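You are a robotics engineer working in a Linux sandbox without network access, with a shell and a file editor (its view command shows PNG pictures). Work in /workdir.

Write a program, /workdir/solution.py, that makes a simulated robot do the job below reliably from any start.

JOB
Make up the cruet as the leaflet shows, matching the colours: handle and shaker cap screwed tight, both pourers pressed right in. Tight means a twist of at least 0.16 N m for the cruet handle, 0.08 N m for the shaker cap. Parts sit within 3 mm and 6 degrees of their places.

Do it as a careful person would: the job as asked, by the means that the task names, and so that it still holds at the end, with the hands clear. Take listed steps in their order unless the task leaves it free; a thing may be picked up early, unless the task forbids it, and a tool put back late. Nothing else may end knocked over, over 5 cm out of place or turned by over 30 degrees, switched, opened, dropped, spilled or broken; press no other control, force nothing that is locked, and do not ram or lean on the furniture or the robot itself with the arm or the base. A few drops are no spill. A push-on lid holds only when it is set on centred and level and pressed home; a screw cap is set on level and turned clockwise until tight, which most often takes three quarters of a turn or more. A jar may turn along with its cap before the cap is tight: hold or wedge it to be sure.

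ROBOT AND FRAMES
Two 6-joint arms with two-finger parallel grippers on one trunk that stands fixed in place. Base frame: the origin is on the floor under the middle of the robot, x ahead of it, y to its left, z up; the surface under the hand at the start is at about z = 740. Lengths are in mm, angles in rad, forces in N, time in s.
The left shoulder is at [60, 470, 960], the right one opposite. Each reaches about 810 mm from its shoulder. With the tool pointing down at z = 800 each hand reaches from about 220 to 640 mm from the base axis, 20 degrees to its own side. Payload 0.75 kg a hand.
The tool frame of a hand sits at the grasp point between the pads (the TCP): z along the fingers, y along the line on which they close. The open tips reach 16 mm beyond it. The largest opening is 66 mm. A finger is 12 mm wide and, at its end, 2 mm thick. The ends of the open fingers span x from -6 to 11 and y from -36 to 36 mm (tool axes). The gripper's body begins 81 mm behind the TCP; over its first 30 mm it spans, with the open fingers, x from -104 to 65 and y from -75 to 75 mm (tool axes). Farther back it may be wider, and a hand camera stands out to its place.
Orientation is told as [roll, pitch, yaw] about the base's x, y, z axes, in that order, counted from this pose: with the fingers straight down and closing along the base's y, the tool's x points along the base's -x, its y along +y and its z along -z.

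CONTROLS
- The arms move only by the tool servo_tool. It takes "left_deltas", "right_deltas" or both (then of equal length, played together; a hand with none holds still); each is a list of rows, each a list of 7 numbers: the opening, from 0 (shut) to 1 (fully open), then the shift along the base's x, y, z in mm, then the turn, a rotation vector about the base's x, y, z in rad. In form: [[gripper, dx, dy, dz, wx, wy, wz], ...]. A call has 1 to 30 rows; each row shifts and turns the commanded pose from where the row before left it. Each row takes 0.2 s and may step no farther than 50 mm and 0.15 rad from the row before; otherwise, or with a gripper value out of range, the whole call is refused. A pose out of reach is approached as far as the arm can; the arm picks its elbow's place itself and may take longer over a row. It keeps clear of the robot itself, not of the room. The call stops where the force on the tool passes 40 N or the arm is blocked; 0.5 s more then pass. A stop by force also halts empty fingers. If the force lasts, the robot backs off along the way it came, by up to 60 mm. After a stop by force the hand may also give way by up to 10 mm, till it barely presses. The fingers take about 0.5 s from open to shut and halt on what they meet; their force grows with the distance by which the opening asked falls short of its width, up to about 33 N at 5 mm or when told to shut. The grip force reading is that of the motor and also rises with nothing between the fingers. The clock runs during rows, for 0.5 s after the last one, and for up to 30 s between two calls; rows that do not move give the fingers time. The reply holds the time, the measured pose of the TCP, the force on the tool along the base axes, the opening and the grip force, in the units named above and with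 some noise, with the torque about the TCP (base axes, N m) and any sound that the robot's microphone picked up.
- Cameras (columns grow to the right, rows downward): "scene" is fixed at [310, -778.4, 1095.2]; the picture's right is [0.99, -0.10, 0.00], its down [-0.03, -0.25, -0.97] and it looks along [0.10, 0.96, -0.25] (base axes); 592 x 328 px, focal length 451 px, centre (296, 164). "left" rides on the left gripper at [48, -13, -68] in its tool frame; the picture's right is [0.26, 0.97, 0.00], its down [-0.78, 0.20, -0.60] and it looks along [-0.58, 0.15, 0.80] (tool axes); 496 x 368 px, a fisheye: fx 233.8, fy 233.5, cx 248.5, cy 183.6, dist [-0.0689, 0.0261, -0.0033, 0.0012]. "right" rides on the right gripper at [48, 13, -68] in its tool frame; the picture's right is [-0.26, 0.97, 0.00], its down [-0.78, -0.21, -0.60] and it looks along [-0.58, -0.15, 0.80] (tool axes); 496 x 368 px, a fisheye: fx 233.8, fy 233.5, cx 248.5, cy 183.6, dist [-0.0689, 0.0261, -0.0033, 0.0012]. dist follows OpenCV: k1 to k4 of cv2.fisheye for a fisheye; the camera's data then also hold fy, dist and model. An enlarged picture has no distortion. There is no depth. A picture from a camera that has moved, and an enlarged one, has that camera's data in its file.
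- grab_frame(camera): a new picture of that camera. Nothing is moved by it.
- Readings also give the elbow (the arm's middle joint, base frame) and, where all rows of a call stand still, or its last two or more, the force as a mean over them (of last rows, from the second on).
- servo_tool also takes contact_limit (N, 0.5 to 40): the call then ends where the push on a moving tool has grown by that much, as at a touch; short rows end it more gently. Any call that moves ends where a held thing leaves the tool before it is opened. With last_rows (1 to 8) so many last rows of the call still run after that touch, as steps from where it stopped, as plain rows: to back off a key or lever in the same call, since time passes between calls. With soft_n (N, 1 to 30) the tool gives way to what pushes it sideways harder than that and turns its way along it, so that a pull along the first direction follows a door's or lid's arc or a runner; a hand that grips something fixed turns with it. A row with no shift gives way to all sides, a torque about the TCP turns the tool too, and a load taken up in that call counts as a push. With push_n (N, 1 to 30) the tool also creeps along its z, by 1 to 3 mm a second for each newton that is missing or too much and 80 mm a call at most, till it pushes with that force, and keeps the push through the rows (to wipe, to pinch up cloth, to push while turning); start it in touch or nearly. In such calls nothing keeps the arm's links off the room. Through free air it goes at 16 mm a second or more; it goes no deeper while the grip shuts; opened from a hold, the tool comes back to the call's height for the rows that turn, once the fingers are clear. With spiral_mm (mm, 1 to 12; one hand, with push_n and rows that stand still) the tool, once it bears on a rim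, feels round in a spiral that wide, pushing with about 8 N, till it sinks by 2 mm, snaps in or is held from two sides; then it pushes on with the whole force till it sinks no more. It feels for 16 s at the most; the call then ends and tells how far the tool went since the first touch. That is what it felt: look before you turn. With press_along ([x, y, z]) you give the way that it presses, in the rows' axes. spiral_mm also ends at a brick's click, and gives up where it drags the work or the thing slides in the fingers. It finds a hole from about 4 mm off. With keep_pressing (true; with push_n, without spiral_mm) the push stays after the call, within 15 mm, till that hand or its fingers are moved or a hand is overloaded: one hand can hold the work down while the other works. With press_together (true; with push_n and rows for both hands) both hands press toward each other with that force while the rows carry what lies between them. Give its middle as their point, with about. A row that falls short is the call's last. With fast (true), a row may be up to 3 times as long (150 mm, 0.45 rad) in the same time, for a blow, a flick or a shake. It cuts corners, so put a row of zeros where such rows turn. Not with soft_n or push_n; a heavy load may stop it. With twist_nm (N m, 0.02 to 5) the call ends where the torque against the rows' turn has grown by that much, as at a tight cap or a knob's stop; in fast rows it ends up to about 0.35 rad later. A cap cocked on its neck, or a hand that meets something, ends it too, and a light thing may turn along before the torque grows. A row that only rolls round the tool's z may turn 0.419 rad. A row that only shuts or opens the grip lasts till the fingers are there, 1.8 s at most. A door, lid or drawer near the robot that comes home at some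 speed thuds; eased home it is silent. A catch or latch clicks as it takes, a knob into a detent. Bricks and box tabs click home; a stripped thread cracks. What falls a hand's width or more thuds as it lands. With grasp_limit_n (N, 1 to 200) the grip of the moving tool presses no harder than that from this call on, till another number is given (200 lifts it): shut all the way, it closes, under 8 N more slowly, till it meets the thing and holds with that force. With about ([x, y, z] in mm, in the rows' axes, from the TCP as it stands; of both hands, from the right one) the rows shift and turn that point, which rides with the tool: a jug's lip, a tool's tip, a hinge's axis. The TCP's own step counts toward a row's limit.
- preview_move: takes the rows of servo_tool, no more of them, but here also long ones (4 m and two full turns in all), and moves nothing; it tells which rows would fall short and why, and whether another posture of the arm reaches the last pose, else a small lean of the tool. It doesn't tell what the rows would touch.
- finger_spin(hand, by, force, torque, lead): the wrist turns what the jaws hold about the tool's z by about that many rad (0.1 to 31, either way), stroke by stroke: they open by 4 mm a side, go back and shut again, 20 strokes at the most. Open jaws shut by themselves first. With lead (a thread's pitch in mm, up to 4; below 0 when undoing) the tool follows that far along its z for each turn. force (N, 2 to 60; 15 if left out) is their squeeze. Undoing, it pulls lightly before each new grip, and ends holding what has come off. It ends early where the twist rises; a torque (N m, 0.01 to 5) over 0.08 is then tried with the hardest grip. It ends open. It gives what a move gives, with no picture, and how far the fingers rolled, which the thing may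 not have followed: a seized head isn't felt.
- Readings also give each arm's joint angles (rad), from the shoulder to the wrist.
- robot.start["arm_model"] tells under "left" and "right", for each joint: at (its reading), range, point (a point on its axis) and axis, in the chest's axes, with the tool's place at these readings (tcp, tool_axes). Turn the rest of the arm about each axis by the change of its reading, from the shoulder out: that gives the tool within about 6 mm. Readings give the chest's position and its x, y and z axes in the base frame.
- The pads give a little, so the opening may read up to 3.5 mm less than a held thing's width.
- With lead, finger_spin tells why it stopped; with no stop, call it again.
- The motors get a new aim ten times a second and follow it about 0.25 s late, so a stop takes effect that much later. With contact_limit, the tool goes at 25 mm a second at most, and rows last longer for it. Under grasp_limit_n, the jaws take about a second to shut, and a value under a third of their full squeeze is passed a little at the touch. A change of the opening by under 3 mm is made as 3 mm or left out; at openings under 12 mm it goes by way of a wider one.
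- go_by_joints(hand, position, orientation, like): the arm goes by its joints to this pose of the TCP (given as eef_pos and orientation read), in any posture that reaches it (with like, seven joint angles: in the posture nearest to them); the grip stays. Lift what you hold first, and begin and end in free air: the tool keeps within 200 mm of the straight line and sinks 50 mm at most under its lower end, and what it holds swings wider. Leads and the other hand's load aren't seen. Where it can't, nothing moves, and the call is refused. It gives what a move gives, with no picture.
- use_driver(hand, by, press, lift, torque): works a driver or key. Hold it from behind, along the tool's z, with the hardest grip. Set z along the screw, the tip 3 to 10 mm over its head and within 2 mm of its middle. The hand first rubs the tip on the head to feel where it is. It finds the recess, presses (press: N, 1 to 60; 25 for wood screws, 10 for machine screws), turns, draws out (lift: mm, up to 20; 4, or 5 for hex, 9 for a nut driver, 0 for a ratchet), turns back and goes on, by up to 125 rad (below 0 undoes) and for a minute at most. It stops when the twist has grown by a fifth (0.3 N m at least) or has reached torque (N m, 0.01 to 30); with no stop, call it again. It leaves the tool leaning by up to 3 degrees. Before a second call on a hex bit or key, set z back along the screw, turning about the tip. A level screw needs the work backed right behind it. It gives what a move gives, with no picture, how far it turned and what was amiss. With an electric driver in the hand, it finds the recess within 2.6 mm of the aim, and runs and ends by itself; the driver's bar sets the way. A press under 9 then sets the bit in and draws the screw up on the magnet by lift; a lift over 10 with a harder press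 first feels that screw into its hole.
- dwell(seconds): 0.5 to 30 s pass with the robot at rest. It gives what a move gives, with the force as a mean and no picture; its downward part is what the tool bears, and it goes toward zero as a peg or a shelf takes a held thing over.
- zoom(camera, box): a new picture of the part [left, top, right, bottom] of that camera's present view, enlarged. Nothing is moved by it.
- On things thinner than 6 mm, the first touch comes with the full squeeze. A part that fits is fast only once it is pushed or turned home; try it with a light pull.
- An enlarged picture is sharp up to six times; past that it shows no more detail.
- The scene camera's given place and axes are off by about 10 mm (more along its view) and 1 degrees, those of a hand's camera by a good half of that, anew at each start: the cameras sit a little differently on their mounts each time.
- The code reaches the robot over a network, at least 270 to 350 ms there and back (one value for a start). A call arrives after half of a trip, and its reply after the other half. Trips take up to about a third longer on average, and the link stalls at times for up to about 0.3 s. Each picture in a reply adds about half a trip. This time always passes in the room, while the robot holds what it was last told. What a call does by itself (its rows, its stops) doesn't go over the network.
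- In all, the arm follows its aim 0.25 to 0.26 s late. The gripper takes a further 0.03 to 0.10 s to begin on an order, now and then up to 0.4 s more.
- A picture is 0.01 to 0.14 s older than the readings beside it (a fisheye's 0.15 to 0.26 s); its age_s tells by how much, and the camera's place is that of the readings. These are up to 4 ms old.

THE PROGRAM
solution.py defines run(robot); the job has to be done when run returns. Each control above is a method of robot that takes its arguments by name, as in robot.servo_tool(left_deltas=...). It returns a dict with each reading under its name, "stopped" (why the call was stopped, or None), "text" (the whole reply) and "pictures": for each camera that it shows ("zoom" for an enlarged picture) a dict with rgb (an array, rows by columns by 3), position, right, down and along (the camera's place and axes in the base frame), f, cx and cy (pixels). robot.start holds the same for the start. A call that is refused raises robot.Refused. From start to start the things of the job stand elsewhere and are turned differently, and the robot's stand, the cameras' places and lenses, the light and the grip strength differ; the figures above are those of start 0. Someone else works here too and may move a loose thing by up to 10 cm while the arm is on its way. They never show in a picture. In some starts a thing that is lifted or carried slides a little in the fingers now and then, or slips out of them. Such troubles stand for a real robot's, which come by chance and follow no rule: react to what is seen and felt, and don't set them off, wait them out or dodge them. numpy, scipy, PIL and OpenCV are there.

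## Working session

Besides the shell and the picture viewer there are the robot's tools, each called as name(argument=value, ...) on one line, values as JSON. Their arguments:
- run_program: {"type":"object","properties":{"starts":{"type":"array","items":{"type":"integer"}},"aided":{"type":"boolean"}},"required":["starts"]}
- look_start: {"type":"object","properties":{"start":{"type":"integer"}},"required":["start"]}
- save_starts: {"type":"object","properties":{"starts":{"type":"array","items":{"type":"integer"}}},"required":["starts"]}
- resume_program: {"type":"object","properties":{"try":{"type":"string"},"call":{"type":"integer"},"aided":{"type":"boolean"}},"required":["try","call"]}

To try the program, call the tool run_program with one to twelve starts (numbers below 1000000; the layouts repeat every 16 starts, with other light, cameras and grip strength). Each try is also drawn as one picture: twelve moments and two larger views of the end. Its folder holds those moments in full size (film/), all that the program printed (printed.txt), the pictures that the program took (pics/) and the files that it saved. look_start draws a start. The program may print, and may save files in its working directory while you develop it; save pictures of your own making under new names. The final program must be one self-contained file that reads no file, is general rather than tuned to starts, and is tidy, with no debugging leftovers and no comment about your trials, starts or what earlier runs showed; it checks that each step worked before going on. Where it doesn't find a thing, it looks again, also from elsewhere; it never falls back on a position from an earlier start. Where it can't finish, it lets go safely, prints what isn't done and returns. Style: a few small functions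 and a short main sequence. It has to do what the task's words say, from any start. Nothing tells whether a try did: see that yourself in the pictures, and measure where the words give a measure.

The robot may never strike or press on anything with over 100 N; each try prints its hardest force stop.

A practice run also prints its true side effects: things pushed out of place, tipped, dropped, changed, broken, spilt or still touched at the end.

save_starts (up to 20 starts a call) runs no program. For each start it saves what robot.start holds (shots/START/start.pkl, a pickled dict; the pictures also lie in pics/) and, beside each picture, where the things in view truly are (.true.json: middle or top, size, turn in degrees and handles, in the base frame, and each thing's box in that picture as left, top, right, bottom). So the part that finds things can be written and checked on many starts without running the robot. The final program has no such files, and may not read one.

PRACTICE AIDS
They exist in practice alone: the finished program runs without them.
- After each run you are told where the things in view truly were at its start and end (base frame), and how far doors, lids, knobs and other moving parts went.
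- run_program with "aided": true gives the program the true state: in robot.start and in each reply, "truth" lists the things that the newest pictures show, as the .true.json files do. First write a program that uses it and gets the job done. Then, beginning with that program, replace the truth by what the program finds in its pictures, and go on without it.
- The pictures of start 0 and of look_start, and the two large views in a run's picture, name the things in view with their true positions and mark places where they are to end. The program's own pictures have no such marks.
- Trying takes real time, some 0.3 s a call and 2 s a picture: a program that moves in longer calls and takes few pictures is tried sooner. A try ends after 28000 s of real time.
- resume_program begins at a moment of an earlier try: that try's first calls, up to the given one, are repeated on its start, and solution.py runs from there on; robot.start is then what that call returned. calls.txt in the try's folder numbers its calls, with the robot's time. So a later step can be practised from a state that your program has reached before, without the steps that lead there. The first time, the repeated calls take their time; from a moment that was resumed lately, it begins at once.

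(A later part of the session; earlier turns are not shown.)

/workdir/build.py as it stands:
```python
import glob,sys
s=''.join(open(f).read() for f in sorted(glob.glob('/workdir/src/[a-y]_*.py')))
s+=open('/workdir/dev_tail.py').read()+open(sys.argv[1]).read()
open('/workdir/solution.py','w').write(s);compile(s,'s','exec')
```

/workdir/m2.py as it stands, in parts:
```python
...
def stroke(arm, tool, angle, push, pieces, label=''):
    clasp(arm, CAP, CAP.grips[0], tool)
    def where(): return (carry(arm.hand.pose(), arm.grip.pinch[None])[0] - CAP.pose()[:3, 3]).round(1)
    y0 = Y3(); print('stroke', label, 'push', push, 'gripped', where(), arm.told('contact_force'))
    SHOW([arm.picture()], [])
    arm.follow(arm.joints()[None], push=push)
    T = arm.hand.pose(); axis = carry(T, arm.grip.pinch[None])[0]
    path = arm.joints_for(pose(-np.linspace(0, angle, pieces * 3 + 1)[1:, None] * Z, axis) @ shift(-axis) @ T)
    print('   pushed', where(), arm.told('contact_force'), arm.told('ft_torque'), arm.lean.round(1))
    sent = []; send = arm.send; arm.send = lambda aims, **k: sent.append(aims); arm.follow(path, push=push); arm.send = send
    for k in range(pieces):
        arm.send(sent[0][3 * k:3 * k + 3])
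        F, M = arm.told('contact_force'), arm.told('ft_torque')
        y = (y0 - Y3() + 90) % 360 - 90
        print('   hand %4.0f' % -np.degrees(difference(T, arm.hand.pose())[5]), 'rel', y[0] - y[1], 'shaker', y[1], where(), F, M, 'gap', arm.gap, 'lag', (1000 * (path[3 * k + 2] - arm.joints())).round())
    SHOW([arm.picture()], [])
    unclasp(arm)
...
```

resume_program(try="032_start60", call=772, aided=true)

```text
start 60: the program ran to its end; ended at 1672 s after 35 calls; force stops 0; side effects: none; picture: runs/034_start60/film.png
truly, at the start (base frame, mm): cruet stand middle [367.0, 4.0, 756.0], turned 1.0 degrees; oil bottle middle [567.0, 143.0, 793.0], turned -3.0 degrees; vinegar bottle middle [416.0, -243.0, 793.0], turned 3.0 degrees; salt shaker middle [470.0, 128.0, 767.0], turned -90.0 degrees; pepper pot middle [332.0, -169.0, 769.0], turned 45.0 degrees; cruet handle middle [579.0, -60.0, 826.0], turned 77.0 degrees; green pourer middle [546.0, 70.0, 751.0], turned 68.0 degrees; red pourer middle [401.0, -129.0, 751.0], turned -144.0 degrees; shaker cap middle [261.0, 173.0, 747.0], turned 105.0 degrees; burner bar middle [533.0, -308.0, 775.0], turned -90.0 degrees; burner bar middle [533.0, -342.0, 775.0], turned -90.0 degrees; burner bar middle [533.0, -376.0, 775.0], turned -90.0 degrees; slotted block middle [533.0, -342.0, 751.0], turned -90.0 degrees; thumb nut middle [648.0, -325.0, 747.0], turned 90.0 degrees; thumb nut middle [648.0, -385.0, 747.0], turned 90.0 degrees; cruet parts block middle [579.0, -60.0, 751.0], turned -103.0 degrees
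truly, at the end (base frame, mm): cruet stand middle [356.0, -6.0, 756.0], turned 5.0 degrees; oil bottle middle [299.0, -11.0, 807.0], turned 33.0 degrees; vinegar bottle middle [415.0, -1.0, 807.0], turned -172.0 degrees; salt shaker middle [360.0, -56.0, 781.0], turned -124.0 degrees; pepper pot middle [353.0, 43.0, 783.0], turned 75.0 degrees; cruet handle middle [356.0, -6.0, 839.0], turned 81.0 degrees; green pourer middle [299.0, -11.0, 878.0], turned 123.0 degrees; red pourer middle [415.0, -1.0, 876.0], turned -155.0 degrees; shaker cap middle [360.0, -56.0, 810.0], turned 42.0 degrees; cruet parts block middle [579.0, -62.0, 751.0], turned -103.0 degrees; burner bar middle [533.0, -308.0, 775.0], turned -90.0 degrees; burner bar middle [533.0, -342.0, 775.0], turned -90.0 degrees; slotted block middle [533.0, -342.0, 751.0], turned -90.0 degrees; burner bar middle [533.0, -376.0, 775.0], turned -90.0 degrees; cruet leaflet middle [747.0, -69.0, 873.0], turned -92.0 degrees; thumb nut middle [648.0, -325.0, 747.0], turned 90.0 degrees
FAILED 807 PicklingError("Can't pickle <class '<run_path>.Arm'>: import of module '<run_path>' failed") (1525, 'SNAP')
real 90 cpu 4
```

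```bash
cd /workdir; sed -i 's/; arm.send = send$/; del arm.send/' m2.py; python3 build.py m2.py; cat runs/034_start60/log.txt | head -20
```

```text
  stroke right -25.0 130 80
  route 1.5 2 1 119
  route 0.7 2 1 108
  look 777 stand 0.66 saltsh 0.68 shaker 0.59 shaker*3 0.61 shaker*8 0.64
  look 779 stand 0.66 saltsh 0.71 shaker 0.66
  # at shaker  err [-0.2 -0.7  0.4] tilt 0.3 0 true 362 -54 811 yaw 132
  gap 36.0 24.9 [1.1 0.2 4.3]
stroke  push 16 gripped [-0.6  0.9 11.7] [1.1 0.2 4.3]
  look 788 
   pushed [ 1.7 -3.7  4. ] [ 1.3  7.5 15.3] [ 0.19  0.09 -0.08] [ 1.  1.  1.  1. -1. -1.]
   hand   16 rel 23.0 shaker 2.0 [ 1.7 -6.3  3. ] [5.7 9.4 7.1] [ 0.09 -0.07  0.17] gap 35.1 lag [  2.  -2.   2.  10. -10.  -5.]
   hand   32 rel 27.0 shaker 14.0 [ 0.5 -6.6  3.2] [7.2 8.8 3.8] [ 0.16 -0.12  0.16] gap 35.1 lag [  6.   2.  -8. -11.  -6.   9.]
   hand   49 rel 29.0 shaker 29.0 [-0.  -6.6  3.2] [7.  8.5 4.9] [ 0.04 -0.05  0.18] gap 35.1 lag [  8.   0.  -4. -21. -14.   0.]
   hand   66 rel 32.0 shaker 43.0 [-1.7 -7.3  3.5] [5.5 7.1 5.1] [ 0.03 -0.12  0.16] gap 35.1 lag [ 13.   3.  -7. -53. -21.  14.]
   hand   83 rel 37.0 shaker 55.0 [-2.9 -7.   3.7] [6.4 8.1 6.3] [ 0.05 -0.05  0.07] gap 35.1 lag [ 11.   4.  -3. -61. -27.  -8.]
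  look 800 
  stroke right -25.0 130 80
  route 0.9 2 1 112
Traceback (most recent call last):
  File "solution.py", line 1542, in GUARD
```

resume_program(try="032_start60", call=772, aided=true)

```text
start 60: the program ran to its end; ended at 1853 s after 185 calls; force stops 0; side effects: none; picture: runs/035_start60/film.png
truly, at the start (base frame, mm): cruet stand middle [367.0, 4.0, 756.0], turned 1.0 degrees; oil bottle middle [567.0, 143.0, 793.0], turned -3.0 degrees; vinegar bottle middle [416.0, -243.0, 793.0], turned 3.0 degrees; salt shaker middle [470.0, 128.0, 767.0], turned -90.0 degrees; pepper pot middle [332.0, -169.0, 769.0], turned 45.0 degrees; cruet handle middle [579.0, -60.0, 826.0], turned 77.0 degrees; green pourer middle [546.0, 70.0, 751.0], turned 68.0 degrees; red pourer middle [401.0, -129.0, 751.0], turned -144.0 degrees; shaker cap middle [261.0, 173.0, 747.0], turned 105.0 degrees; burner bar middle [533.0, -308.0, 775.0], turned -90.0 degrees; burner bar middle [533.0, -342.0, 775.0], turned -90.0 degrees; burner bar middle [533.0, -376.0, 775.0], turned -90.0 degrees; slotted block middle [533.0, -342.0, 751.0], turned -90.0 degrees; thumb nut middle [648.0, -325.0, 747.0], turned 90.0 degrees; thumb nut middle [648.0, -385.0, 747.0], turned 90.0 degrees; cruet parts block middle [579.0, -60.0, 751.0], turned -103.0 degrees
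truly, at the end (base frame, mm): cruet stand middle [356.0, -8.0, 756.0], turned 4.0 degrees; oil bottle middle [298.0, -12.0, 807.0], turned 32.0 degrees; vinegar bottle middle [414.0, -4.0, 807.0], turned -173.0 degrees; salt shaker middle [359.0, -59.0, 781.0], turned -133.0 degrees; pepper pot middle [353.0, 41.0, 783.0], turned 75.0 degrees; cruet handle middle [356.0, -8.0, 839.0], turned 81.0 degrees; green pourer middle [298.0, -12.0, 878.0], turned 122.0 degrees; red pourer middle [414.0, -4.0, 876.0], turned -155.0 degrees; shaker cap middle [359.0, -59.0, 808.0], turned -6.0 degrees; cruet parts block middle [579.0, -62.0, 751.0], turned -103.0 degrees; burner bar middle [533.0, -308.0, 775.0], turned -90.0 degrees; burner bar middle [533.0, -342.0, 775.0], turned -90.0 degrees; slotted block middle [533.0, -342.0, 751.0], turned -90.0 degrees; burner bar middle [533.0, -376.0, 775.0], turned -90.0 degrees; cruet leaflet middle [747.0, -69.0, 873.0], turned -92.0 degrees; thumb nut middle [648.0, -325.0, 747.0], turned 90.0 degrees
real 380 cpu 14
```

```bash
cd /workdir; grep -v "look\|route" runs/035_start60/log.txt; ls runs/035_start60/look*
```

```text
  stroke right -25.0 130 80
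  # at shaker  err [-0.3 -0.7  0.5] tilt 0.3 0 true 362 -54 811 yaw 132
  gap 36.0 24.7 [5.5 2.2 5.2]
stroke  push 16 gripped [-0.4  1.  10.9] [5.5 2.2 5.2]
   pushed [ 1.5 -4.6  2.6] [ 0.1  3.5 14.9] [ 0.09  0.09 -0.07] [ 1.  1.  1.  1. -1. -1.]
   hand   16 rel 22.0 shaker 2.0 [ 1.4 -6.1  2.8] [5.5 9.4 7.1] [ 0.08 -0.07  0.17] gap 35.1 lag [ 2.  2. -3.  0. -2.  4.]
   hand   32 rel 27.0 shaker 14.0 [ 0.9 -6.3  2.9] [7.1 8.9 4.3] [ 0.14 -0.15  0.19] gap 35.1 lag [  7.  -1.   1. -13. -14.  12.]
   hand   49 rel 28.0 shaker 30.0 [-0.1 -6.9  3.2] [7.1 8.3 6.1] [ 0.11 -0.06  0.14] gap 35.1 lag [ 10.   0.   0. -29. -21.  10.]
   hand   66 rel 28.0 shaker 47.0 [-1.5 -6.9  3.3] [7.  7.3 6.1] [ 0.05 -0.07  0.11] gap 35.1 lag [ 12.   3.  -2. -48. -24.   5.]
   hand   83 rel 34.0 shaker 58.0 [-2.8 -7.   3.4] [6.6 9.  6.3] [ 0.03 -0.09  0.18] gap 35.1 lag [ 13.   6.  -3. -74. -24.   8.]
  stroke right -25.0 130 80
  # at shaker  err [-0.2 -0.8  1.5] tilt 0.3 0 true 361 -55 810 yaw 40
  gap 36.0 24.9 [-1.6 -4.5  3.5]
stroke  push 16 gripped [-0.   0.5  9.7] [-1.6 -4.5  3.5]
   pushed [ 1.6 -2.4  5.1] [ 0.1  5.8 17.2] [ 0.13  0.19 -0.06] [ 1.   1.   1.   0.9 -1.  -0.9]
   hand   16 rel 22.0 shaker -2.0 [ 0.8 -4.6  5.5] [4.5 9.6 8.1] [ 0.03 -0.12  0.16] gap 35.7 lag [ 4.  4. -8. -7. -3. 10.]
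   hand   32 rel 38.0 shaker -2.0 [ 0.6 -5.2  5.6] [6.2 9.2 6.9] [ 0.05 -0.12  0.16] gap 35.7 lag [  8.   2.  -3. -15. -15.  12.]
   hand   49 rel 55.0 shaker -2.0 [ 0.4 -5.5  5.8] [6.  8.1 6.1] [ 0.13 -0.04  0.08] gap 35.4 lag [ 14.   2.  -3. -38. -21.  13.]
   hand   66 rel 72.0 shaker -2.0 [-0.3 -5.6  5.8] [6.2 7.9 7.5] [ 0.09 -0.05  0.06] gap 35.7 lag [ 16.   2.   1. -53. -29.   6.]
   hand   83 rel 91.0 shaker -3.0 [-2.1 -5.9  5.7] [5.1 7.9 8.5] [-0.01  0.    0.08] gap 35.4 lag [ 18.   7.  -7. -85. -20.  16.]
  stroke right -25.0 130 80
  # at shaker  err [-1.  -0.9  0.7] tilt 0.8 0 true 360 -56 810 yaw -48
  gap 36.0 24.6 [-1.9 -2.9  2.2]
stroke  push 10 gripped [-0.4  0.6  9.5] [-1.9 -2.9  2.2]
   pushed [-0.3 -0.3  7.2] [-0.9  2.6 13. ] [ 0.11  0.08 -0.09] [ 1.  1.  1.  1. -1. -1.]
   hand   15 rel 14.0 shaker 1.0 [ 0.6 -2.6  7.6] [5.  4.8 4.1] [-0.06 -0.09  0.18] gap 36.0 lag [ 1.  3.  0. 13. -5.  3.]
   hand   32 rel 30.0 shaker 2.0 [ 1.1 -3.2  7.7] [6.2 7.7 3.5] [-0.02 -0.08  0.14] gap 36.0 lag [ 8.  1. -1. -3. -9. 15.]
   hand   48 rel 48.0 shaker 1.0 [ 1.  -3.4  7.8] [5.9 7.7 3. ] [ 0.05 -0.01  0.04] gap 36.0 lag [ 11.   1.  -0. -14. -14.   8.]
   hand   65 rel 64.0 shaker 1.0 [ 0.2 -3.4  7.7] [7.  5.9 3.4] [-0.03 -0.01  0.07] gap 36.0 lag [ 12.   2.  -0. -29. -16.  11.]
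   hand   82 rel 81.0 shaker 1.0 [-0.5 -3.6  7.9] [6.5 6.8 3.5] [-0.01  0.02  0.03] gap 36.0 lag [ 14.   5.  -5. -53. -10.  18.]
  stroke right -25.0 130 80
  # at shaker  err [ 0.7 -0.7  1.8] tilt 0.2 0 true 359 -57 809 yaw -129
  gap 35.7 25.5 [2.4 1.1 5.6]
stroke  push 10 gripped [ 0.1  0.7 11.5] [2.4 1.1 5.6]
   pushed [ 0.8 -0.3  9.5] [ 4.8  6.5 14. ] [ 0.04  0.2  -0.1 ] [ 1.  1.  1.  1. -1. -1.]
   hand   15 rel 9.0 shaker 1.0 [ 0.5 -2.9  9.5] [4.2 6.1 6. ] [-0.01 -0.02  0.14] gap 35.4 lag [-0.  2. -1. 13. -7.  2.]
   hand   32 rel 24.0 shaker 2.0 [ 0.4 -3.3  9.7] [5.2 7.3 4.3] [0.13 0.02 0.05] gap 35.4 lag [  3.   3.  -2.   6. -10.   1.]
   hand   48 rel 40.0 shaker 3.0 [ 0.3 -3.6  9.6] [5.7 6.5 3.8] [0.05 0.   0.02] gap 35.4 lag [  9.   2.  -4. -17. -14.  12.]
   hand   65 rel 56.0 shaker 3.0 [-0.1 -3.   9.6] [4.5 7.1 2.9] [ 0.06 -0.02  0.03] gap 35.4 lag [  9.   1.   1. -23. -20.   5.]
   hand   82 rel 73.0 shaker 3.0 [-1.  -3.2  9.4] [5.4 6.7 4.4] [0.02 0.01 0.06] gap 35.4 lag [  9.   2.   1. -40. -21.   3.]
  stroke right -25.0 130 80
  # at shaker  err [-0.1 -1.3  1.3] tilt 0.1 0 true 360 -58 809 yaw 155
  gap 36.0 25.1 [2.8 1.5 3.6]
stroke  push 6 gripped [-0.7  0.2 10.4] [2.8 1.5 3.6]
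   pushed [-0.1 -0.4 10.1] [-0.4  0.7 10.1] [ 0.13  0.04 -0.12] [ 1.  1.  1.  1. -1. -1.]
   hand   15 rel 13.0 shaker 2.0 [-0.1 -1.5 10.3] [6.3 7.5 1.6] [ 0.03 -0.03  0.14] gap 35.7 lag [-3.  1.  4. 19. -6.  0.]
   hand   31 rel 29.0 shaker 2.0 [-0.3 -1.6 10.3] [5.3 6.1 1.1] [0.1  0.02 0.04] gap 35.7 lag [-1.  0.  3. 12. -8.  1.]
   hand   47 rel 45.0 shaker 2.0 [-0.6 -2.1 10.1] [4.6 5.8 1.3] [0.09 0.02 0.07] gap 35.7 lag [  3.   0.   2.   3. -13.   9.]
   hand   64 rel 61.0 shaker 3.0 [-1.  -2.3 10.3] [5.3 6.7 1.3] [0.06 0.03 0.04] gap 35.7 lag [  5.   3.  -3. -17.  -9.  17.]
   hand   80 rel 78.0 shaker 3.0 [-1.9 -2.2 10.5] [4.2 5.1 0.9] [ 0.06 -0.09  0.07] gap 35.7 lag [  4.   5.  -5. -26.  -7.  17.]
  stroke right -25.0 130 80
  # at shaker  err [ 0.5 -0.9  0.9] tilt 0.1 0 true 359 -58 809 yaw 74
  gap 36.0 25.8 [2.3 0.5 4.3]
stroke  push 6 gripped [-0.3  0.2 10.3] [2.3 0.5 4.3]
   pushed [0.1 0.  9.8] [-1.3  0.5  9.7] [ 0.15  0.02 -0.07] [ 1.   1.   1.   0.9 -1.  -1. ]
   hand   15 rel 14.0 shaker 0.0 [ 0.3 -0.7 10.1] [4.6 6.3 2.6] [ 0.03 -0.07  0.12] gap 36.0 lag [ -3.  -2.  10.  19. -12.  -3.]
   hand   32 rel 29.0 shaker 1.0 [ 0.1 -1.5 10.1] [5.4 5.  2.4] [0.01 0.05 0.04] gap 36.0 lag [ -0.   0.   5.  16. -11.  -6.]
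   hand   48 rel 45.0 shaker 2.0 [-0.  -1.4 10.1] [4.6 5.2 2.5] [0.   0.05 0.08] gap 36.0 lag [  0.  -0.   5.  15. -14.  -8.]
   hand   64 rel 61.0 shaker 2.0 [-0.  -1.3 10.5] [5.3 5.9 2.5] [0.03 0.02 0.06] gap 36.0 lag [  2.   1.   3.   7. -13. -13.]
   hand   81 rel 78.0 shaker 2.0 [-0.7 -1.1 10.2] [4.1 5.8 2. ] [-0.05  0.03  0.07] gap 36.0 lag [  2.   1.   4.  -9. -16. -12.]
runs/035_start60/look777_0.jpg
runs/035_start60/look779_0.jpg
runs/035_start60/look788_0.jpg
runs/035_start60/look800_0.jpg
runs/035_start60/look807_0.jpg
runs/035_start60/look809_0.jpg
runs/035_start60/look819_0.jpg
runs/035_start60/look831_0.jpg
runs/035_start60/look838_0.jpg
runs/035_start60/look840_0.jpg
runs/035_start60/look850_0.jpg
runs/035_start60/look862_0.jpg
runs/035_start60/look869_0.jpg
runs/035_start60/look871_0.jpg
runs/035_start60/look880_0.jpg
runs/035_start60/look892_0.jpg
runs/035_start60/look899_0.jpg
runs/035_start60/look901_0.jpg
runs/035_start60/look911_0.jpg
runs/035_start60/look923_0.jpg
runs/035_start60/look930_0.jpg
runs/035_start60/look932_0.jpg
runs/035_start60/look942_0.jpg
runs/035_start60/look954_0.jpg
```

```bash
cd /workdir && ls && wc -l src/*.py && cat src/g_steps.py
```

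```text
an1.py
an10.py
an11.py
an12.py
an13.py
an14.py
an15.py
an2.py
an3.py
an4.py
an5.py
an6.py
an7.py
an8.py
an9.py
build.py
cal.pkl
dev0.py
dev_tail.py
devlib.py
ed.py
final.py
kin.py
m1.py
m2.py
meas.py
mont.py
pics
runs
shots
solution.py
src
src_old1
src_old2
src_old3
src_old4
start0
t1.py
t10.py
t11.py
t12.py
t13.py
t14.py
t15.py
t16.py
t17.py
t18.py
t19.py
t2.py
t20.py
t21.py
t22.py
t23.py
t24.py
t25.py
t26.py
t3.py
t4.py
t5.py
t6.py
t7.pkl
t7.py
t8.py
t9.py
truth.py
v
   95 src/a_geom.py
  106 src/b_belief.py
  250 src/c_shapes.py
  303 src/d_vision.py
  144 src/e_arm.py
  219 src/f_plan.py
  348 src/g_steps.py
    8 src/z_run.py
 1473 total

# ---------------------------------------------------------------- looking

# the left hand's views over the table (x, y, z, heading, tilt); the right hand's are their mirror images
SURVEY = np.array([(300, 100, 1000, -0.35, 0), (400, 40, 990, -0.35, 0.17), (460, 130, 990, -0.17, 0.26),
                   (400, 270, 990, -1.3, 0.35), (300, 240, 980, -0.7, 0.52), (250, 200, 1020, -0.17, -0.17)])


def survey(arm, scatter):
    """Pictures of the whole table. Their mean shows only the fingers sharp, which calibrates the camera's mount."""
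    arm.jaws(OPEN)
    pictures = []
    for view in (SURVEY + scatter * RANDOM.uniform([-1, -1, 0, -0.01, -0.002], [1, 1, 1, 0.01, 0.002], SURVEY.shape)):
        x, y, z, heading, tilt = view * [1, arm.side, 1, arm.side, 1]
        q = arm.joints_for(shift([x, y, z]) @ about(Z, heading) @ about(Y, -tilt) @ DOWN)
        if not np.isnan(q).any():
            travel(arm, q)
            pictures.append(arm.picture())
    Picture(arm, dict(pictures[-1].shot, rgb=np.mean([picture.shot["rgb"] for picture in pictures], 0))).fit(arm.fingers)
    park(arm)
    return pictures


def still_there(thing, pictures):
    for scale in (1, 3):
        unsettle(thing, scale)
        quality = agreement(thing, pictures)
        DEBUG('  still', thing.name, round(quality, 2))
        if quality > 0.36:
            return True


def take_stock():
    """Finds the things that are new or not where they were, with the free hands' cameras."""
    for scatter in (0, 30, 40):
        for arm in ARMS:
            park(arm)
        pictures = [picture for arm in ARMS if not arm.held() for picture in survey(arm, scatter)]
        SNAP(pictures, [])
        if not (STAND.parent and still_there(STAND, pictures)) and any(find(STAND, [picture]) for picture in pictures):
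            agreement(STAND, pictures)
        for thing in known(STAND, *[arm.held() for arm in ARMS]):
            if STAND.parent and not still_there(thing, pictures):
                thing.parent = None
        missing = [thing for thing in THINGS if not thing.parent and not find(thing, pictures)]
        if not missing:
            ROOM.chart(pictures)
        for arm in ARMS:
            arm.read()
        REPORT('stock')
        if not missing:
            return
    raise Trouble("can't find the " + ", ".join(thing.name for thing in missing))


def unsettle(thing, scale=1):
    """Allows for the thing having shifted: on the table, within its seat or in the fingers."""
    if thing.parent is FLOOR:
        BELIEF.loosen(thing.part, scale * loose(1.5, 0, 0, 1 / thing.size))
    elif thing.parent in THINGS:
        BELIEF.loosen(thing.part, scale * loose(0.6, 0.7, 0.008), keep=0.6 if thing in MOUNTED else 1 - loose(0.4, 0, 0.4))
    else:
        BELIEF.loosen(thing.part, scale * np.array([1.2, 0.2, 1.2, 0.01, 0.03, 0.01]))


def sight(thing, pictures, scales):
    """Searches ever wider for the thing and keeps the best match, by the first picture above all.

    Tells whether the pictures agree with the thing being there."""
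    x, cov, trials = BELIEF.x, BELIEF.cov, []
    for scale in scales:
        BELIEF.x, BELIEF.cov = x.copy(), cov.copy()
        unsettle(thing, scale)
        enough = 0.28 + 0.12 * np.log(scale)
        found = [picture.fit(thing, enough) for picture in pictures]
        NOTE(thing, scale, found)
        found = np.array([0.3 if quality is None else quality for quality in found])
        trials.append((found.max() > enough, found[0] + found.mean() - 0.07 * np.log(scale), BELIEF.x, BELIEF.cov))
        if found.min() > 0.65:
            break
    seen, _, BELIEF.x, BELIEF.cov = max(trials, key=lambda trial: trial[:2])
    return seen


def look(arms, *things):
    """Fits the things with what they stand on, and then all else nearby, to new pictures from these arms."""
    def stack(thing):
        return stack(thing.parent) + [thing] if thing in THINGS else []

    pictures = [arm.picture() for arm in arms]
    SNAP(pictures, things)
    first = list(dict.fromkeys(sum(map(stack, things), [])))
    for thing in first:
        if not sight(thing, pictures, (1, 3, 8) if thing in things else (1, 3)) and thing in things:
            SHOW(pictures, things)
            raise Trouble(f"the {thing.name} isn't where it was")
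    for picture, thing in itertools.product(pictures, known(*first)):
        if norm(thing.centre() - picture.T[:3, 3]) < 300:
            picture.fit(thing)
    SHOW(pictures, things)


def watch(arm, T, ignore, elsewhere=False):
    """Brings the arm's camera to bear on the place T; tells whether it could."""
    points = carry(T, ring_points(8, np.repeat([2, 15], 6), np.arange(12) * np.pi / 3))
    for q in viewpoints(arm, points, ignore, elsewhere)[:12:3]:
        with contextlib.suppress(NoWay):
            travel(arm, q)
            return True
    return False


# ---------------------------------------------------------------- handling

def clasp(arm, thing, grip, tool):
    """Brings the open fingers round the thing, checking on the way that it is still there, and shuts them."""
    park(arm.other())
    arm.grip = grip
    arm.jaws(grip.opening)
    travel(arm, arm.joints_for(thing.pose() @ tool @ shift(-45 * Z)))
    look([arm], thing)
    arm.line(thing.pose() @ tool @ shift(-22 * Z))
    look([arm], thing)
    T = thing.pose() @ tool
    arm.glide(T, T[:3, 2], grip.pinch)
    REPORT('at', thing)
    arm.jaws(0)
    DEBUG('  gap', arm.gap, arm.told('grip_force'), arm.told('contact_force'))
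    if not -4.5 < arm.gap - grip.width < 2:
        raise Trouble(f"missed the {thing.name}")


def unclasp(arm):
    arm.relax()
    arm.jaws(arm.grip.opening)
    arm.line(arm.hand.pose() @ shift(-45 * Z))


def pick(arm, thing, grip, tool):
    """Grips the thing, which centres it between the fingers, and lifts it."""
    DEBUG(' pick', thing.name, arm.name, grip.width, 'tilt', np.degrees(np.arccos(np.clip(-tool[2, 2], -1, 1))).round() * np.sign(-tool[2, 0]))
    clasp(arm, thing, grip, tool)
    thing.attach(arm.hand, np.array([0.7, 2, 0.7, 0.02, 0.02, 0.02]))
    T, waist = arm.hand.pose(), carry(thing.pose(), grip.waist[None])[0]
    H = T[:3, 1] @ twists(shift(-waist))[:3] @ (thing.sway() - arm.hand.sway())
    DEBUG('  off centre', (T[:3, 1] @ (waist - T[:3, 3])).round(1))
    BELIEF.learn(H[None], [T[:3, 1] @ (T[:3, 3] - waist)], [0.4])
    if arm.line(shift(40 * Z) @ arm.hand.pose()):
        raise Trouble(f"can't lift the {thing.name}")
    if BLOCK.distance(waist - np.outer(np.arange(0, 160, 10), Z)).min() < 15:
        unsettle(BLOCK, 3)
    look([arm], thing)
    REPORT('lifted', thing)


def set_aside(arm):
    """Puts the held thing down on the table, by touch, where it is easiest to take anew."""
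    thing = arm.held()
    hold = inv(thing.pose()) @ arm.hand.pose()
    choices = [(0, None)]
    for second, T in stops(thing):
        tools = T @ SPINS @ hold
        choices += zip(rate(arm, thing, arm.grip, tools) * (0.5 + second), tools)
    score, tool = max(choices, key=lambda choice: choice[0])
    DEBUG(' set aside', thing.name, np.round(score, 2))
    if tool is None:
        raise Trouble(f"there is no place to put the {thing.name} down")
    park(arm.other())
    travel(arm, arm.joints_for(shift(25 * Z) @ tool))
    arm.glide(shift(-1.5 * Z) @ tool, -Z, arm.grip.pinch)
    thing.put(FLOOR, tool @ inv(hold), loose(3, 0.5, 0.01, 3 / thing.size))
    unclasp(arm)
    look([arm], thing)
    REPORT('aside', thing)
    park(arm)


def place(arm):
    """Lowers the held thing into its seat, turned as suits the arm, and lets go when it has sunk in."""
    def over(height):
        return shift(height * Z) @ seat(thing) @ spin @ inv(thing.pose()) @ arm.hand.pose()

    thing = arm.held()
    base, _, depth, proud = SEATS[thing]
    scores = rate(arm, thing, arm.grip, seat(thing) @ SPINS @ inv(thing.pose()) @ arm.hand.pose())
    DEBUG('  spin', scores.max().round(2))
    if scores.max() <= 0:
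        raise Trouble(f"the {thing.name} can't be seated as it is held")
    spin = SPINS[np.argmax(scores + 0.2 * sum(np.roll(scores, k) for k in (-2, -1, 1, 2)))]
    travel(arm, arm.joints_for(over(depth + 30)))
    for attempt in range(5):
        watched = watch(arm.other(), shift(depth * Z) @ seat(thing), [thing, base], elsewhere=attempt > 0)
        arms = [arm.other(), arm] if watched else [arm]
        look(arms, base, thing)
        if off_seat(thing)[1] > depth - 2:
            arm.line(over(depth + 20))
            arm.line(over(depth + 12))
            look(arms, base, thing)
        REPORT('over', thing)
        arm.glide(over(0), -Z, (inv(arm.hand.pose()) @ thing.pose())[:3, 3])
        look(arms, base, thing)
        DEBUG('  down', np.round(off_seat(thing) * np.array([1, 1, 57]), 1), arm.told('contact_force'))
        REPORT('down', thing)
        if sunk_in(thing, leaning=0.2):
            MARK('down ' + thing.name)
            thing.put(base, shift(np.clip(off_seat(thing)[1], 0, proud) * Z) @ seat(thing), loose(1, 1, 0.01))
            unclasp(arm)
            look(arms, thing)
            REPORT('released', thing)
            return
        arm.relax()
        arm.line(shift(12 * Z) @ arm.hand.pose())
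    raise Trouble(f"the {thing.name} doesn't go down")


def fetch(thing):
    """Picks the thing up so that it can be seated, if need be after putting it down somewhere handier."""
    for enough in (1.8, 0.1, 0.1):
        for arm in ARMS:
            park(arm)
        arm, grip, tool, by_a_stop = choose_pick(thing, enough)
        pick(arm, thing, grip, tool)
        if not by_a_stop:
            return
        set_aside(arm)
    raise Trouble(f"found no good hold on the {thing.name}")


def twist(arm, angle, push, nudge=(0, 0, 0), pace=0.1, **limits):
    """Turns the gripped thing clockwise while pressing it down and nudging it aside; tells why that was stopped."""
    arm.follow(arm.joints()[None], push=push)
    tool = arm.hand.pose()
    axis = carry(tool, arm.grip.pinch[None])[0]
    share = np.linspace(0, 1, int(angle / pace) + 2)[1:, None]
    path = pose(-angle * share * Z, axis + share * nudge) @ shift(-axis) @ tool
    return arm.follow(arm.joints_for(path), push=push, **limits)


def screw(thing, push, torque):
    """Turns the thing stroke by stroke until a new stroke meets that torque at once, then winds it a little more.

    The push keeps what it sits on from turning along, and a nudge keeps the stand from wandering."""
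    home = STAND.centre()
    for _ in range(26):
        arm, tool, angle = choose_stroke(thing)
        clasp(arm, thing, thing.grips[0], tool)
        before, nudge = arm.hand.pose(), np.clip(0.4 * (home - STAND.centre()), -4, 4) * [1, 1, 0]
        stopped = twist(arm, angle, push, nudge, twist_nm=torque)
        tight = "torque" in str(stopped) and norm(difference(before, arm.hand.pose())[3:]) < 0.35
        DEBUG('  twisted', np.degrees(difference(before, arm.hand.pose())[5]).round(), arm.told('contact_force'), arm.told('ft_torque'))
        if tight:
            twist(arm, 0.3, push + 2, pace=0.04)
            DEBUG('  wound', arm.told('contact_force'), arm.told('ft_torque'))
        unclasp(arm)
        if tight:
            return arm
    raise Trouble(f"the {thing.name} doesn't get tight")


def press(thing):
    """Pushes the pourer straight down, harder and harder, until it has snapped home and bears a firm push."""
    arm, tool, _ = choose_stroke(thing)
    clasp(arm, thing, thing.grips[0], tool)
    snapped = False
    for push in range(10, 51, 5):
        stopped = arm.follow(arm.joints()[None], push=push)
        snapped |= "snap" in arm.reply["text"]
        if stopped or arm.told("contact_force")[2] > (26 if snapped else 35):
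            break
    DEBUG('  pressed', push, snapped, arm.told('contact_force'))
    unclasp(arm)
    thing.put(thing.parent, shift((0 if snapped else 3) * Z) @ seat(thing), loose(0.5, 2.5, 0.01))
    return arm


# ---------------------------------------------------------------- the job

FASTEN = {HANDLE: lambda: screw(HANDLE, 10, 0.2), CAP: lambda: screw(CAP, 16, 0.09),
          GREEN_POURER: lambda: press(GREEN_POURER), RED_POURER: lambda: press(RED_POURER)}


def still_to_do():
    return [thing for thing in SEATS if thing not in MOUNTED or not thing.parent or not sunk_in(thing)]


def mount(thing):
    """Takes the thing from wherever it has got to, on the table, in a hand or on its seat, to its finished state."""
    MOUNTED.discard(thing)
    if not any(arm.held() for arm in ARMS) and not sunk_in(thing):
        fetch(thing)
    for arm in ARMS:
        if arm.held():
            place(arm)
    MARK('mounted ' + thing.name)
    if thing in FASTEN:
        arm = FASTEN[thing]()
        watch(arm, thing.pose(), [thing, thing.parent])
        look([arm], thing)
    REPORT('done', thing)
    if not at_home(thing):
        raise Trouble(f"the {thing.name} isn't right home")
    thing.put(SEATS[thing][0], seat(thing), loose(0.7, 0.7, 0.008))
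    MOUNTED.add(thing)


def back_off():
    """Takes both hands away from whatever they may be touching."""
    for arm in ARMS:
        with contextlib.suppress(Trouble):
            if arm.held():
                arm.relax()
                arm.line(shift(30 * Z) @ arm.hand.pose())
            elif arm.opening == 0:
                unclasp(arm)


def assemble():
    """Mounts the parts in order. After any trouble, and at the end, looks everything over and goes on from how it stands."""
    tried = []
    for _ in range(14):
        try:
            back_off()
            take_stock()
            MARK('stock')
            things = still_to_do()
            if not things:
                return
            for arm in ARMS:
                if arm.held() and (arm.grip is not things[0].grips[0] or tried.count(things[0]) % 2 == 0):
                    set_aside(arm)
            for thing in things:
                tried.append(thing)
                mount(thing)
                MARK('done ' + thing.name)
        except Trouble as trouble:
            print(f"Trouble: {trouble}")
            ALERT(trouble)


def retire():
    """Puts down whatever is still held and takes the hands away."""
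    back_off()
    for arm in ARMS:
        with contextlib.suppress(Trouble):
            if arm.held():
                set_aside(arm)
        with contextlib.suppress(Trouble):
            park(arm)
```

```bash
cd /workdir && cat src/e_arm.py && cat src/z_run.py && cat m1.py && cat m2.py && cat dev_tail.py
```

```text
# ---------------------------------------------------------------- the arms

OPEN = 66.0
FRICTION = np.array([5, 12, 7, 2, 2, 3]) / 1000  # how far each joint trails its aim, in rad
NIMBLE = np.diag(np.array([3, 2, 2, 10, 10, 10]) / 1000) ** 2
SAG = np.array([0, 17, 10, 0, 2, 0]) / 1000
STIFFNESS = np.array([43, 265, 227, 10.4, 37, 10.4]) * 1000  # N mm per rad
BODY = np.array([*itertools.product((-10, 10), np.linspace(-62, 62, 7), [-91], [13]),
                 (-85, 10, -118, 20), (-85, -10, -118, 20), (-62, 10, -130, 17), (-62, -10, -130, 17),
                 (-35, 0, -125, 18), (56, 13, -77, 15), (35, 13, -84, 9),
                 (0, 0, -120, 27), (0, 0, -150, 32), (0, 0, -180, 38), (0, 0, -205, 38)])
FINGER = np.array([(x, 1 + 0.25 * s, 16 - s, 1 + 0.15 * s) for s in (1, 5, 10, 17, 26, 38, 52, 68, 85)
                   for x in np.linspace(-0.2 * s, 7 + 0.1 * s + 0.1 * s * (50 < s < 70), 3)])


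class Arm:
    def __init__(self, robot, name, side):
        self.robot, self.name, self.side, self.reply = robot, name, side, robot.start
        self.hand, self.signs = Hand(np.array([60, 470 * side, 960])), np.array([-side, 1, 1, -side, 1, -side])
        self.fingers = Thing("fingers", fingers(OPEN))
        self.fingers.parent, self.opening, self.grip = self.hand, OPEN, None
        self.read()
        self.mount = inv(self.hand.pose()) @ camera_pose(robot.start["pictures"][name])
        self.camera = Frame(self.hand, self.mount, loose(5, 5, 0.01, 0.01))
        self.aim, self.lean, self.load = self.hand.q - SAG, np.zeros(6), np.zeros(6)

    def other(self):
        return next(arm for arm in ARMS if arm is not self)

    def held(self):
        return next((thing for thing in THINGS if thing.parent is self.hand), None)

    def told(self, what):
        return np.array(self.reply[f"{self.name}_{what}"])

    def read(self):
        """Takes in the last readings. The tool's place refines the coarser joint readings."""
        self.hand.read(np.delete(self.told("joint angles"), 2) * self.signs)
        miss = self.told("eef_pos") - chain(self.hand.shoulder, self.hand.q)[-1][:3, 3]
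        self.hand.q = self.hand.q + np.linalg.pinv(self.hand.jacobian()[:3]) @ miss
        self.gap = float(self.told("finger_gap"))
        self.fingers.pieces = fingers(self.gap)

    def call(self, control, **arguments):
        try:
            reply = getattr(self.robot, control)(**arguments)
        except self.robot.Refused as refusal:
            raise Trouble(f"a move was refused: {refusal}") from None
        for arm in ARMS:
            arm.reply = reply
            arm.read()
        return reply["stopped"]

    def picture(self):
        shot = self.robot.grab_frame(camera=self.name)["pictures"][self.name]
        self.hand.read(self.joints_for(camera_pose(shot) @ inv(self.mount)))
        return Picture(self, shot)

    def joints(self):
        return self.hand.q + self.hand.error()

    def joints_for(self, T):
        return joints_for(self.hand.shoulder, T)

    def balls(self, q=None, gap=None):
        """The room that hand and forearm take; the farther from the TCP, the more is allowed for error."""
        frames = chain(self.hand.shoulder, self.joints() if q is None else q)
        finger = FINGER + [0, (self.gap if gap is None else gap) / 2, 0, 0]
        hand = np.vstack([finger, finger * [1, -1, 1, 1], BODY * [1, -self.side, 1, 1]])
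        forearm = carry(frames[2], np.outer(np.arange(0, 270, 33), Z))
        return Balls(np.concatenate([carry(frames[-1], hand[:, :3]), forearm], -2),
                     np.r_[hand[:, 3] + 0.04 * np.abs(hand[:, 2] - 16).clip(0, 150), [42] * 9])

    def follow(self, path, push=0.0, **limits):
        """Moves through the joint angles, allowing for friction, while pushing down with that force."""
        if np.isnan(path).any():
            raise Trouble("out of reach")
        q, aims = self.joints(), [self.aim]
        for goal in path:
            lean = np.clip(self.lean + (goal - q) / 0.006, -1, 1)
            *joints, tool = chain(self.hand.shoulder, goal)
            load = [np.cross(T[:3, :3] @ axis, (T - tool)[:3, 3])[2] for T, axis in zip(joints, AXES)] / STIFFNESS * push
            aims.append(aims[-1] + goal - q + FRICTION * (lean - self.lean) + load - self.load)
            q, self.lean, self.load = goal, lean, load
        return self.send(np.clip(aims[1:], -np.pi + 0.1, HIGHEST), **limits)

    def relax(self):
        """Takes off the push that has built up against what the tool touches."""
        self.lean, self.load = np.zeros(6), np.zeros(6)
        self.send(np.linspace(self.aim, self.hand.q - SAG, 4)[1:])

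    def send(self, aims, **limits):
        poses, self.aim, rows = chain(self.hand.shoulder, np.vstack([self.aim, aims]))[-1], aims[-1], []
        for step in map(difference, poses, poses[1:]):
            count = int(max(norm(step[:3]) / 45, norm(step[3:]) / 0.14)) + 1
            rows += [[self.opening / OPEN, *(step / count).tolist()]] * count
        for first in range(0, len(rows), 30):
            stopped = self.call("servo_tool", **{self.name + "_deltas": rows[first:first + 30]}, **limits)
            dropped = self.gap < 2.5 and self.held()
            if stopped or dropped:
                self.aim, self.lean, self.load = self.hand.q - SAG, np.zeros(6), np.zeros(6)
            if dropped:
                dropped.parent = None
                raise Trouble(f"the {dropped.name} slipped out of the fingers")
            if stopped:
                return stopped

    def line(self, T, step=12, **options):
        """Moves the tool straight to the pose."""
        here = self.hand.pose()
        way = difference(here, T)
        count = int(max(norm(way[:3]) / step, norm(way[3:]) / 0.08)) + 1
        share = np.linspace(0, 1, count + 1)[1:, None]
        poses = pose(share * way[3:], here[:3, 3] + share * way[:3]) @ shift(-here[:3, 3]) @ here
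        return self.follow(self.joints_for(poses), **options)

    def glide(self, T, way, point):
        """Brings that point of the tool to its place in the pose, in short steps along the direction `way`.

        Shoulder and elbow stick when they turn back, so side errors are mostly left to the wrist.
        Returns how far it stays short."""
        due = np.inf
        for _ in range(25):
            here = self.hand.pose() @ shift(point)
            miss = difference(here, T @ shift(point))
            short = miss[:3] @ way
            aside = miss - np.r_[short * way, 0, 0, 0]
            TRACE('    glide', round(short, 1), round(due, 1), (aside * [1, 1, 1, 1000, 1000, 1000]).round(1), self.told('contact_force'))
            if short < 0.8 or short - due > 9:
                break
            onward = np.clip(short / 3, min(short, 2), 6)
            due = min(due, short) - onward
            J = twists(shift(-here[:3, 3])) @ self.hand.screws()
            gain = NIMBLE @ J.T @ inv(J @ NIMBLE @ J.T + np.diag(loose(0.3, 0.3, 0.015, 0.015) ** 2))
            step = np.linalg.solve(J, np.r_[way * onward, 0, 0, 0]) + 0.65 * gain @ aside
            if self.follow(self.joints()[None] + step):
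                raise Trouble("the hand met something")
        return short

    def jaws(self, opening, force=200):
        self.opening = float(np.clip(opening, 0, OPEN))
        rows = [[self.opening / OPEN, 0, 0, 0, 0, 0, 0]] * 2
        self.call("servo_tool", **{self.name + "_deltas": rows}, grasp_limit_n=force)


def run(robot):
    ARMS[:] = [Arm(robot, "left", 1), Arm(robot, "right", -1)]
    assemble()
    retire()
    undone = still_to_do()
    print("Not done: " + ", ".join(thing.name for thing in undone) if undone else "The cruet is made up.")
def main():
    assemble()
    retire()
    say('left:', [t.name for t in still_to_do()], 'calls', DEV['calls'])
def run(robot):
    START(robot)
    GUARD(main)
PATH='/workdir/runs/032_start60/mark772.pkl'
def Y3():
    ARMS[0].robot.grab_frame(camera='scene'); T = DEV['truth']
    return np.array([T[n]['yaw'] for n in ('shaker cap', 'salt shaker', 'cruet stand')])
def stroke(arm, tool, angle, push, pieces, label=''):
    clasp(arm, CAP, CAP.grips[0], tool)
    def where(): return (carry(arm.hand.pose(), arm.grip.pinch[None])[0] - CAP.pose()[:3, 3]).round(1)
    y0 = Y3(); print('stroke', label, 'push', push, 'gripped', where(), arm.told('contact_force'))
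    SHOW([arm.picture()], [])
    arm.follow(arm.joints()[None], push=push)
    T = arm.hand.pose(); axis = carry(T, arm.grip.pinch[None])[0]
    path = arm.joints_for(pose(-np.linspace(0, angle, pieces * 3 + 1)[1:, None] * Z, axis) @ shift(-axis) @ T)
    print('   pushed', where(), arm.told('contact_force'), arm.told('ft_torque'), arm.lean.round(1))
    sent = []; send = arm.send; arm.send = lambda aims, **k: sent.append(aims); arm.follow(path, push=push); del arm.send
    for k in range(pieces):
        arm.send(sent[0][3 * k:3 * k + 3])
        F, M = arm.told('contact_force'), arm.told('ft_torque')
        y = (y0 - Y3() + 90) % 360 - 90
        print('   hand %4.0f' % -np.degrees(difference(T, arm.hand.pose())[5]), 'rel', y[0] - y[1], 'shaker', y[1], where(), F, M, 'gap', arm.gap, 'lag', (1000 * (path[3 * k + 2] - arm.joints())).round())
    SHOW([arm.picture()], [])
    unclasp(arm)
def main():
    for push in (16, 16, 10, 10, 6, 6):
        arm, tool, most = choose_stroke(CAP)
        stroke(arm, tool, most, push, 5)
def run(robot):
    START(robot, PATH)
    GUARD(main)

# ================= development only
import pickle, os, time
np.set_printoptions(linewidth=200, suppress=True)
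DEV = dict(calls=0, pic=0, truth={}, t=0)
NAMES = {'stand': 'cruet stand', 'parts block': 'cruet parts block', 'handle': 'cruet handle'}
say = print
def print(*a): say(*a, file=open('log.txt', 'a'))
def DEBUG(*a): print(*a)
def TRUE(*names):
    ARMS[0].robot.grab_frame(camera='scene'); T = DEV['truth']
    return ' '.join('%s %s y%d t%d' % (n[:5], np.int32(T[n]['centre']), T[n]['yaw'], T[n]['tilt']) for n in names)
class Spy:
    def __init__(s, r): s.r, s.start, s.Refused = r, r.start, r.Refused
    def __getattr__(s, name):
        def f(**k):
            DEV['calls'] += 1
            out = getattr(s.r, name)(**k)
            DEV['t'] = out.get('t', DEV['t']); DEV['last'] = out
            for t in out.get('truth') or []: DEV['truth'][t['name']] = t
            for line in out['text'].split('\n'):
                if any(w in line.lower() for w in ('sound', 'heard', 'microph', 'click', 'thud', 'crack')): print('  !!', DEV['calls'], line[:200])
            if out.get('stopped'): print('  STOP', DEV['calls'], out['stopped'])
            return out
        return f
def REPORT(what, *things):
    T = DEV['truth']
    if not T or not STAND.parent: return
    off = STAND.centre() - T['cruet stand']['centre']
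    for t in things or known(STAND):
        d = T.get(NAMES.get(t.name, t.name))
        mid = carry(t.pose(), 31 * Z[None])[0] if 'pourer' in t.name else t.centre()
        if d: print('  #', what, t.name[:7], 'err', (mid - off - d['centre']).round(1), 'tilt', np.degrees(np.arccos(t.pose()[2, 2].clip(-1, 1))).round(1), d['tilt'], 'true', *np.int32(d['centre']), 'yaw', int(d['yaw']))
NOTES = []
def TRACE(*a): open('trace.txt', 'a').write(' '.join(map(str, (DEV['calls'],) + a)) + '\n')
def NOTE(t, scale, found): NOTES.append('%s%s %s' % (t.name[:7].replace(' ', ''), '' if scale == 1 else '*%d' % scale, '/'.join('-' if q is None else '%.2f' % q for q in found)))
def SHOW(pics, things):
    print('  look', DEV['calls'], ' '.join(NOTES)); NOTES.clear()
    for k, pic in enumerate(pics):
        im = cv2.resize((255 * (pic.shot['rgb'] / 255) ** .7).astype(np.uint8), None, fx=2, fy=2, interpolation=cv2.INTER_CUBIC)
        for t in things:
            u, n, f = pic.outline(t)
            if len(u):
                g, s = pic.edges(u, n, 1.5)
                for a, b, c in zip(u, g, s): cv2.circle(im, tuple((a * 2).astype(int)), 1, (255, 255, 0) if abs(b) < .8 and c > .4 else (255, 0, 255), -1)
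        cv2.imwrite('look%03d_%d.jpg' % (DEV['calls'], k), im[..., ::-1])
def objects(): return [BELIEF, FLOOR, ROOM, *THINGS] + [g for t in THINGS for g in t.grips] + [o for a in ARMS for o in (a, a.hand, a.camera, a.fingers)]
def STATE(room=True):
    O = objects()
    return [{k: (('ref', O.index(v)) if any(v is o for o in O) else v) for k, v in o.__dict__.items() if k not in ('robot', 'reply', 'pieces', 'bulk', 'rests', 'skin', 'grips', 'tools', 'width', 'waist', 'pinch', 'hub') and not (k == 'opening' and isinstance(o, Grip)) and (room or k != 'clutter')} for o in O]
def SETSTATE(state):
    O = objects()
    for o, d in zip(O, state):
        o.__dict__.update({k: (O[v[1]] if isinstance(v, tuple) and v[:1] == ('ref',) else v) for k, v in d.items()})
    for a in ARMS: a.fingers.pieces = fingers(a.gap)
def MARK(name):
    pickle.dump((STATE(), DEV['calls'], DEV['truth'], [t.name for t in MOUNTED]), open('mark%03d.pkl' % DEV['calls'], 'wb'))
    print('MARK', name, 'call', DEV['calls'], 't', DEV['t'])
def SNAP(pics, things):
    pickle.dump((STATE(False), [(ARMS.index(p.arm), p.q, p.shot) for p in pics], [THINGS.index(t) for t in things], DEV['truth']), open('snap%03d.pkl' % DEV['calls'], 'wb'))
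def RESTORE(path):
    state, DEV['calls'], DEV['truth'], *done = pickle.load(open(path, 'rb')); SETSTATE(state)
    MOUNTED.update(t for t in THINGS if done and t.name in done[0])
    for a in ARMS: a.read()
def START(robot, path=None):
    robot = Spy(robot)
    if path and 'left' not in robot.start.get('pictures', {}) or path and 'right' not in robot.start['pictures']:
        robot.start = dict(robot.start, pictures=pickle.load(open('/workdir/shots/0/start.pkl', 'rb'))['pictures'])
    ARMS[:] = [Arm(robot, 'left', 1), Arm(robot, 'right', -1)]
    if path: RESTORE(path)
    return robot
def ALERT(trouble):
    say('!', DEV['calls'], trouble); MARK('trouble')
def GUARD(f):
    import traceback
    t0 = time.time()
    try: f()
    except Exception as e:
        print(traceback.format_exc()); say('FAILED', DEV['calls'], repr(e), traceback.extract_tb(e.__traceback__)[-1][1:3])
    say('real', int(time.time() - t0), 'cpu', int(time.process_time()))
```

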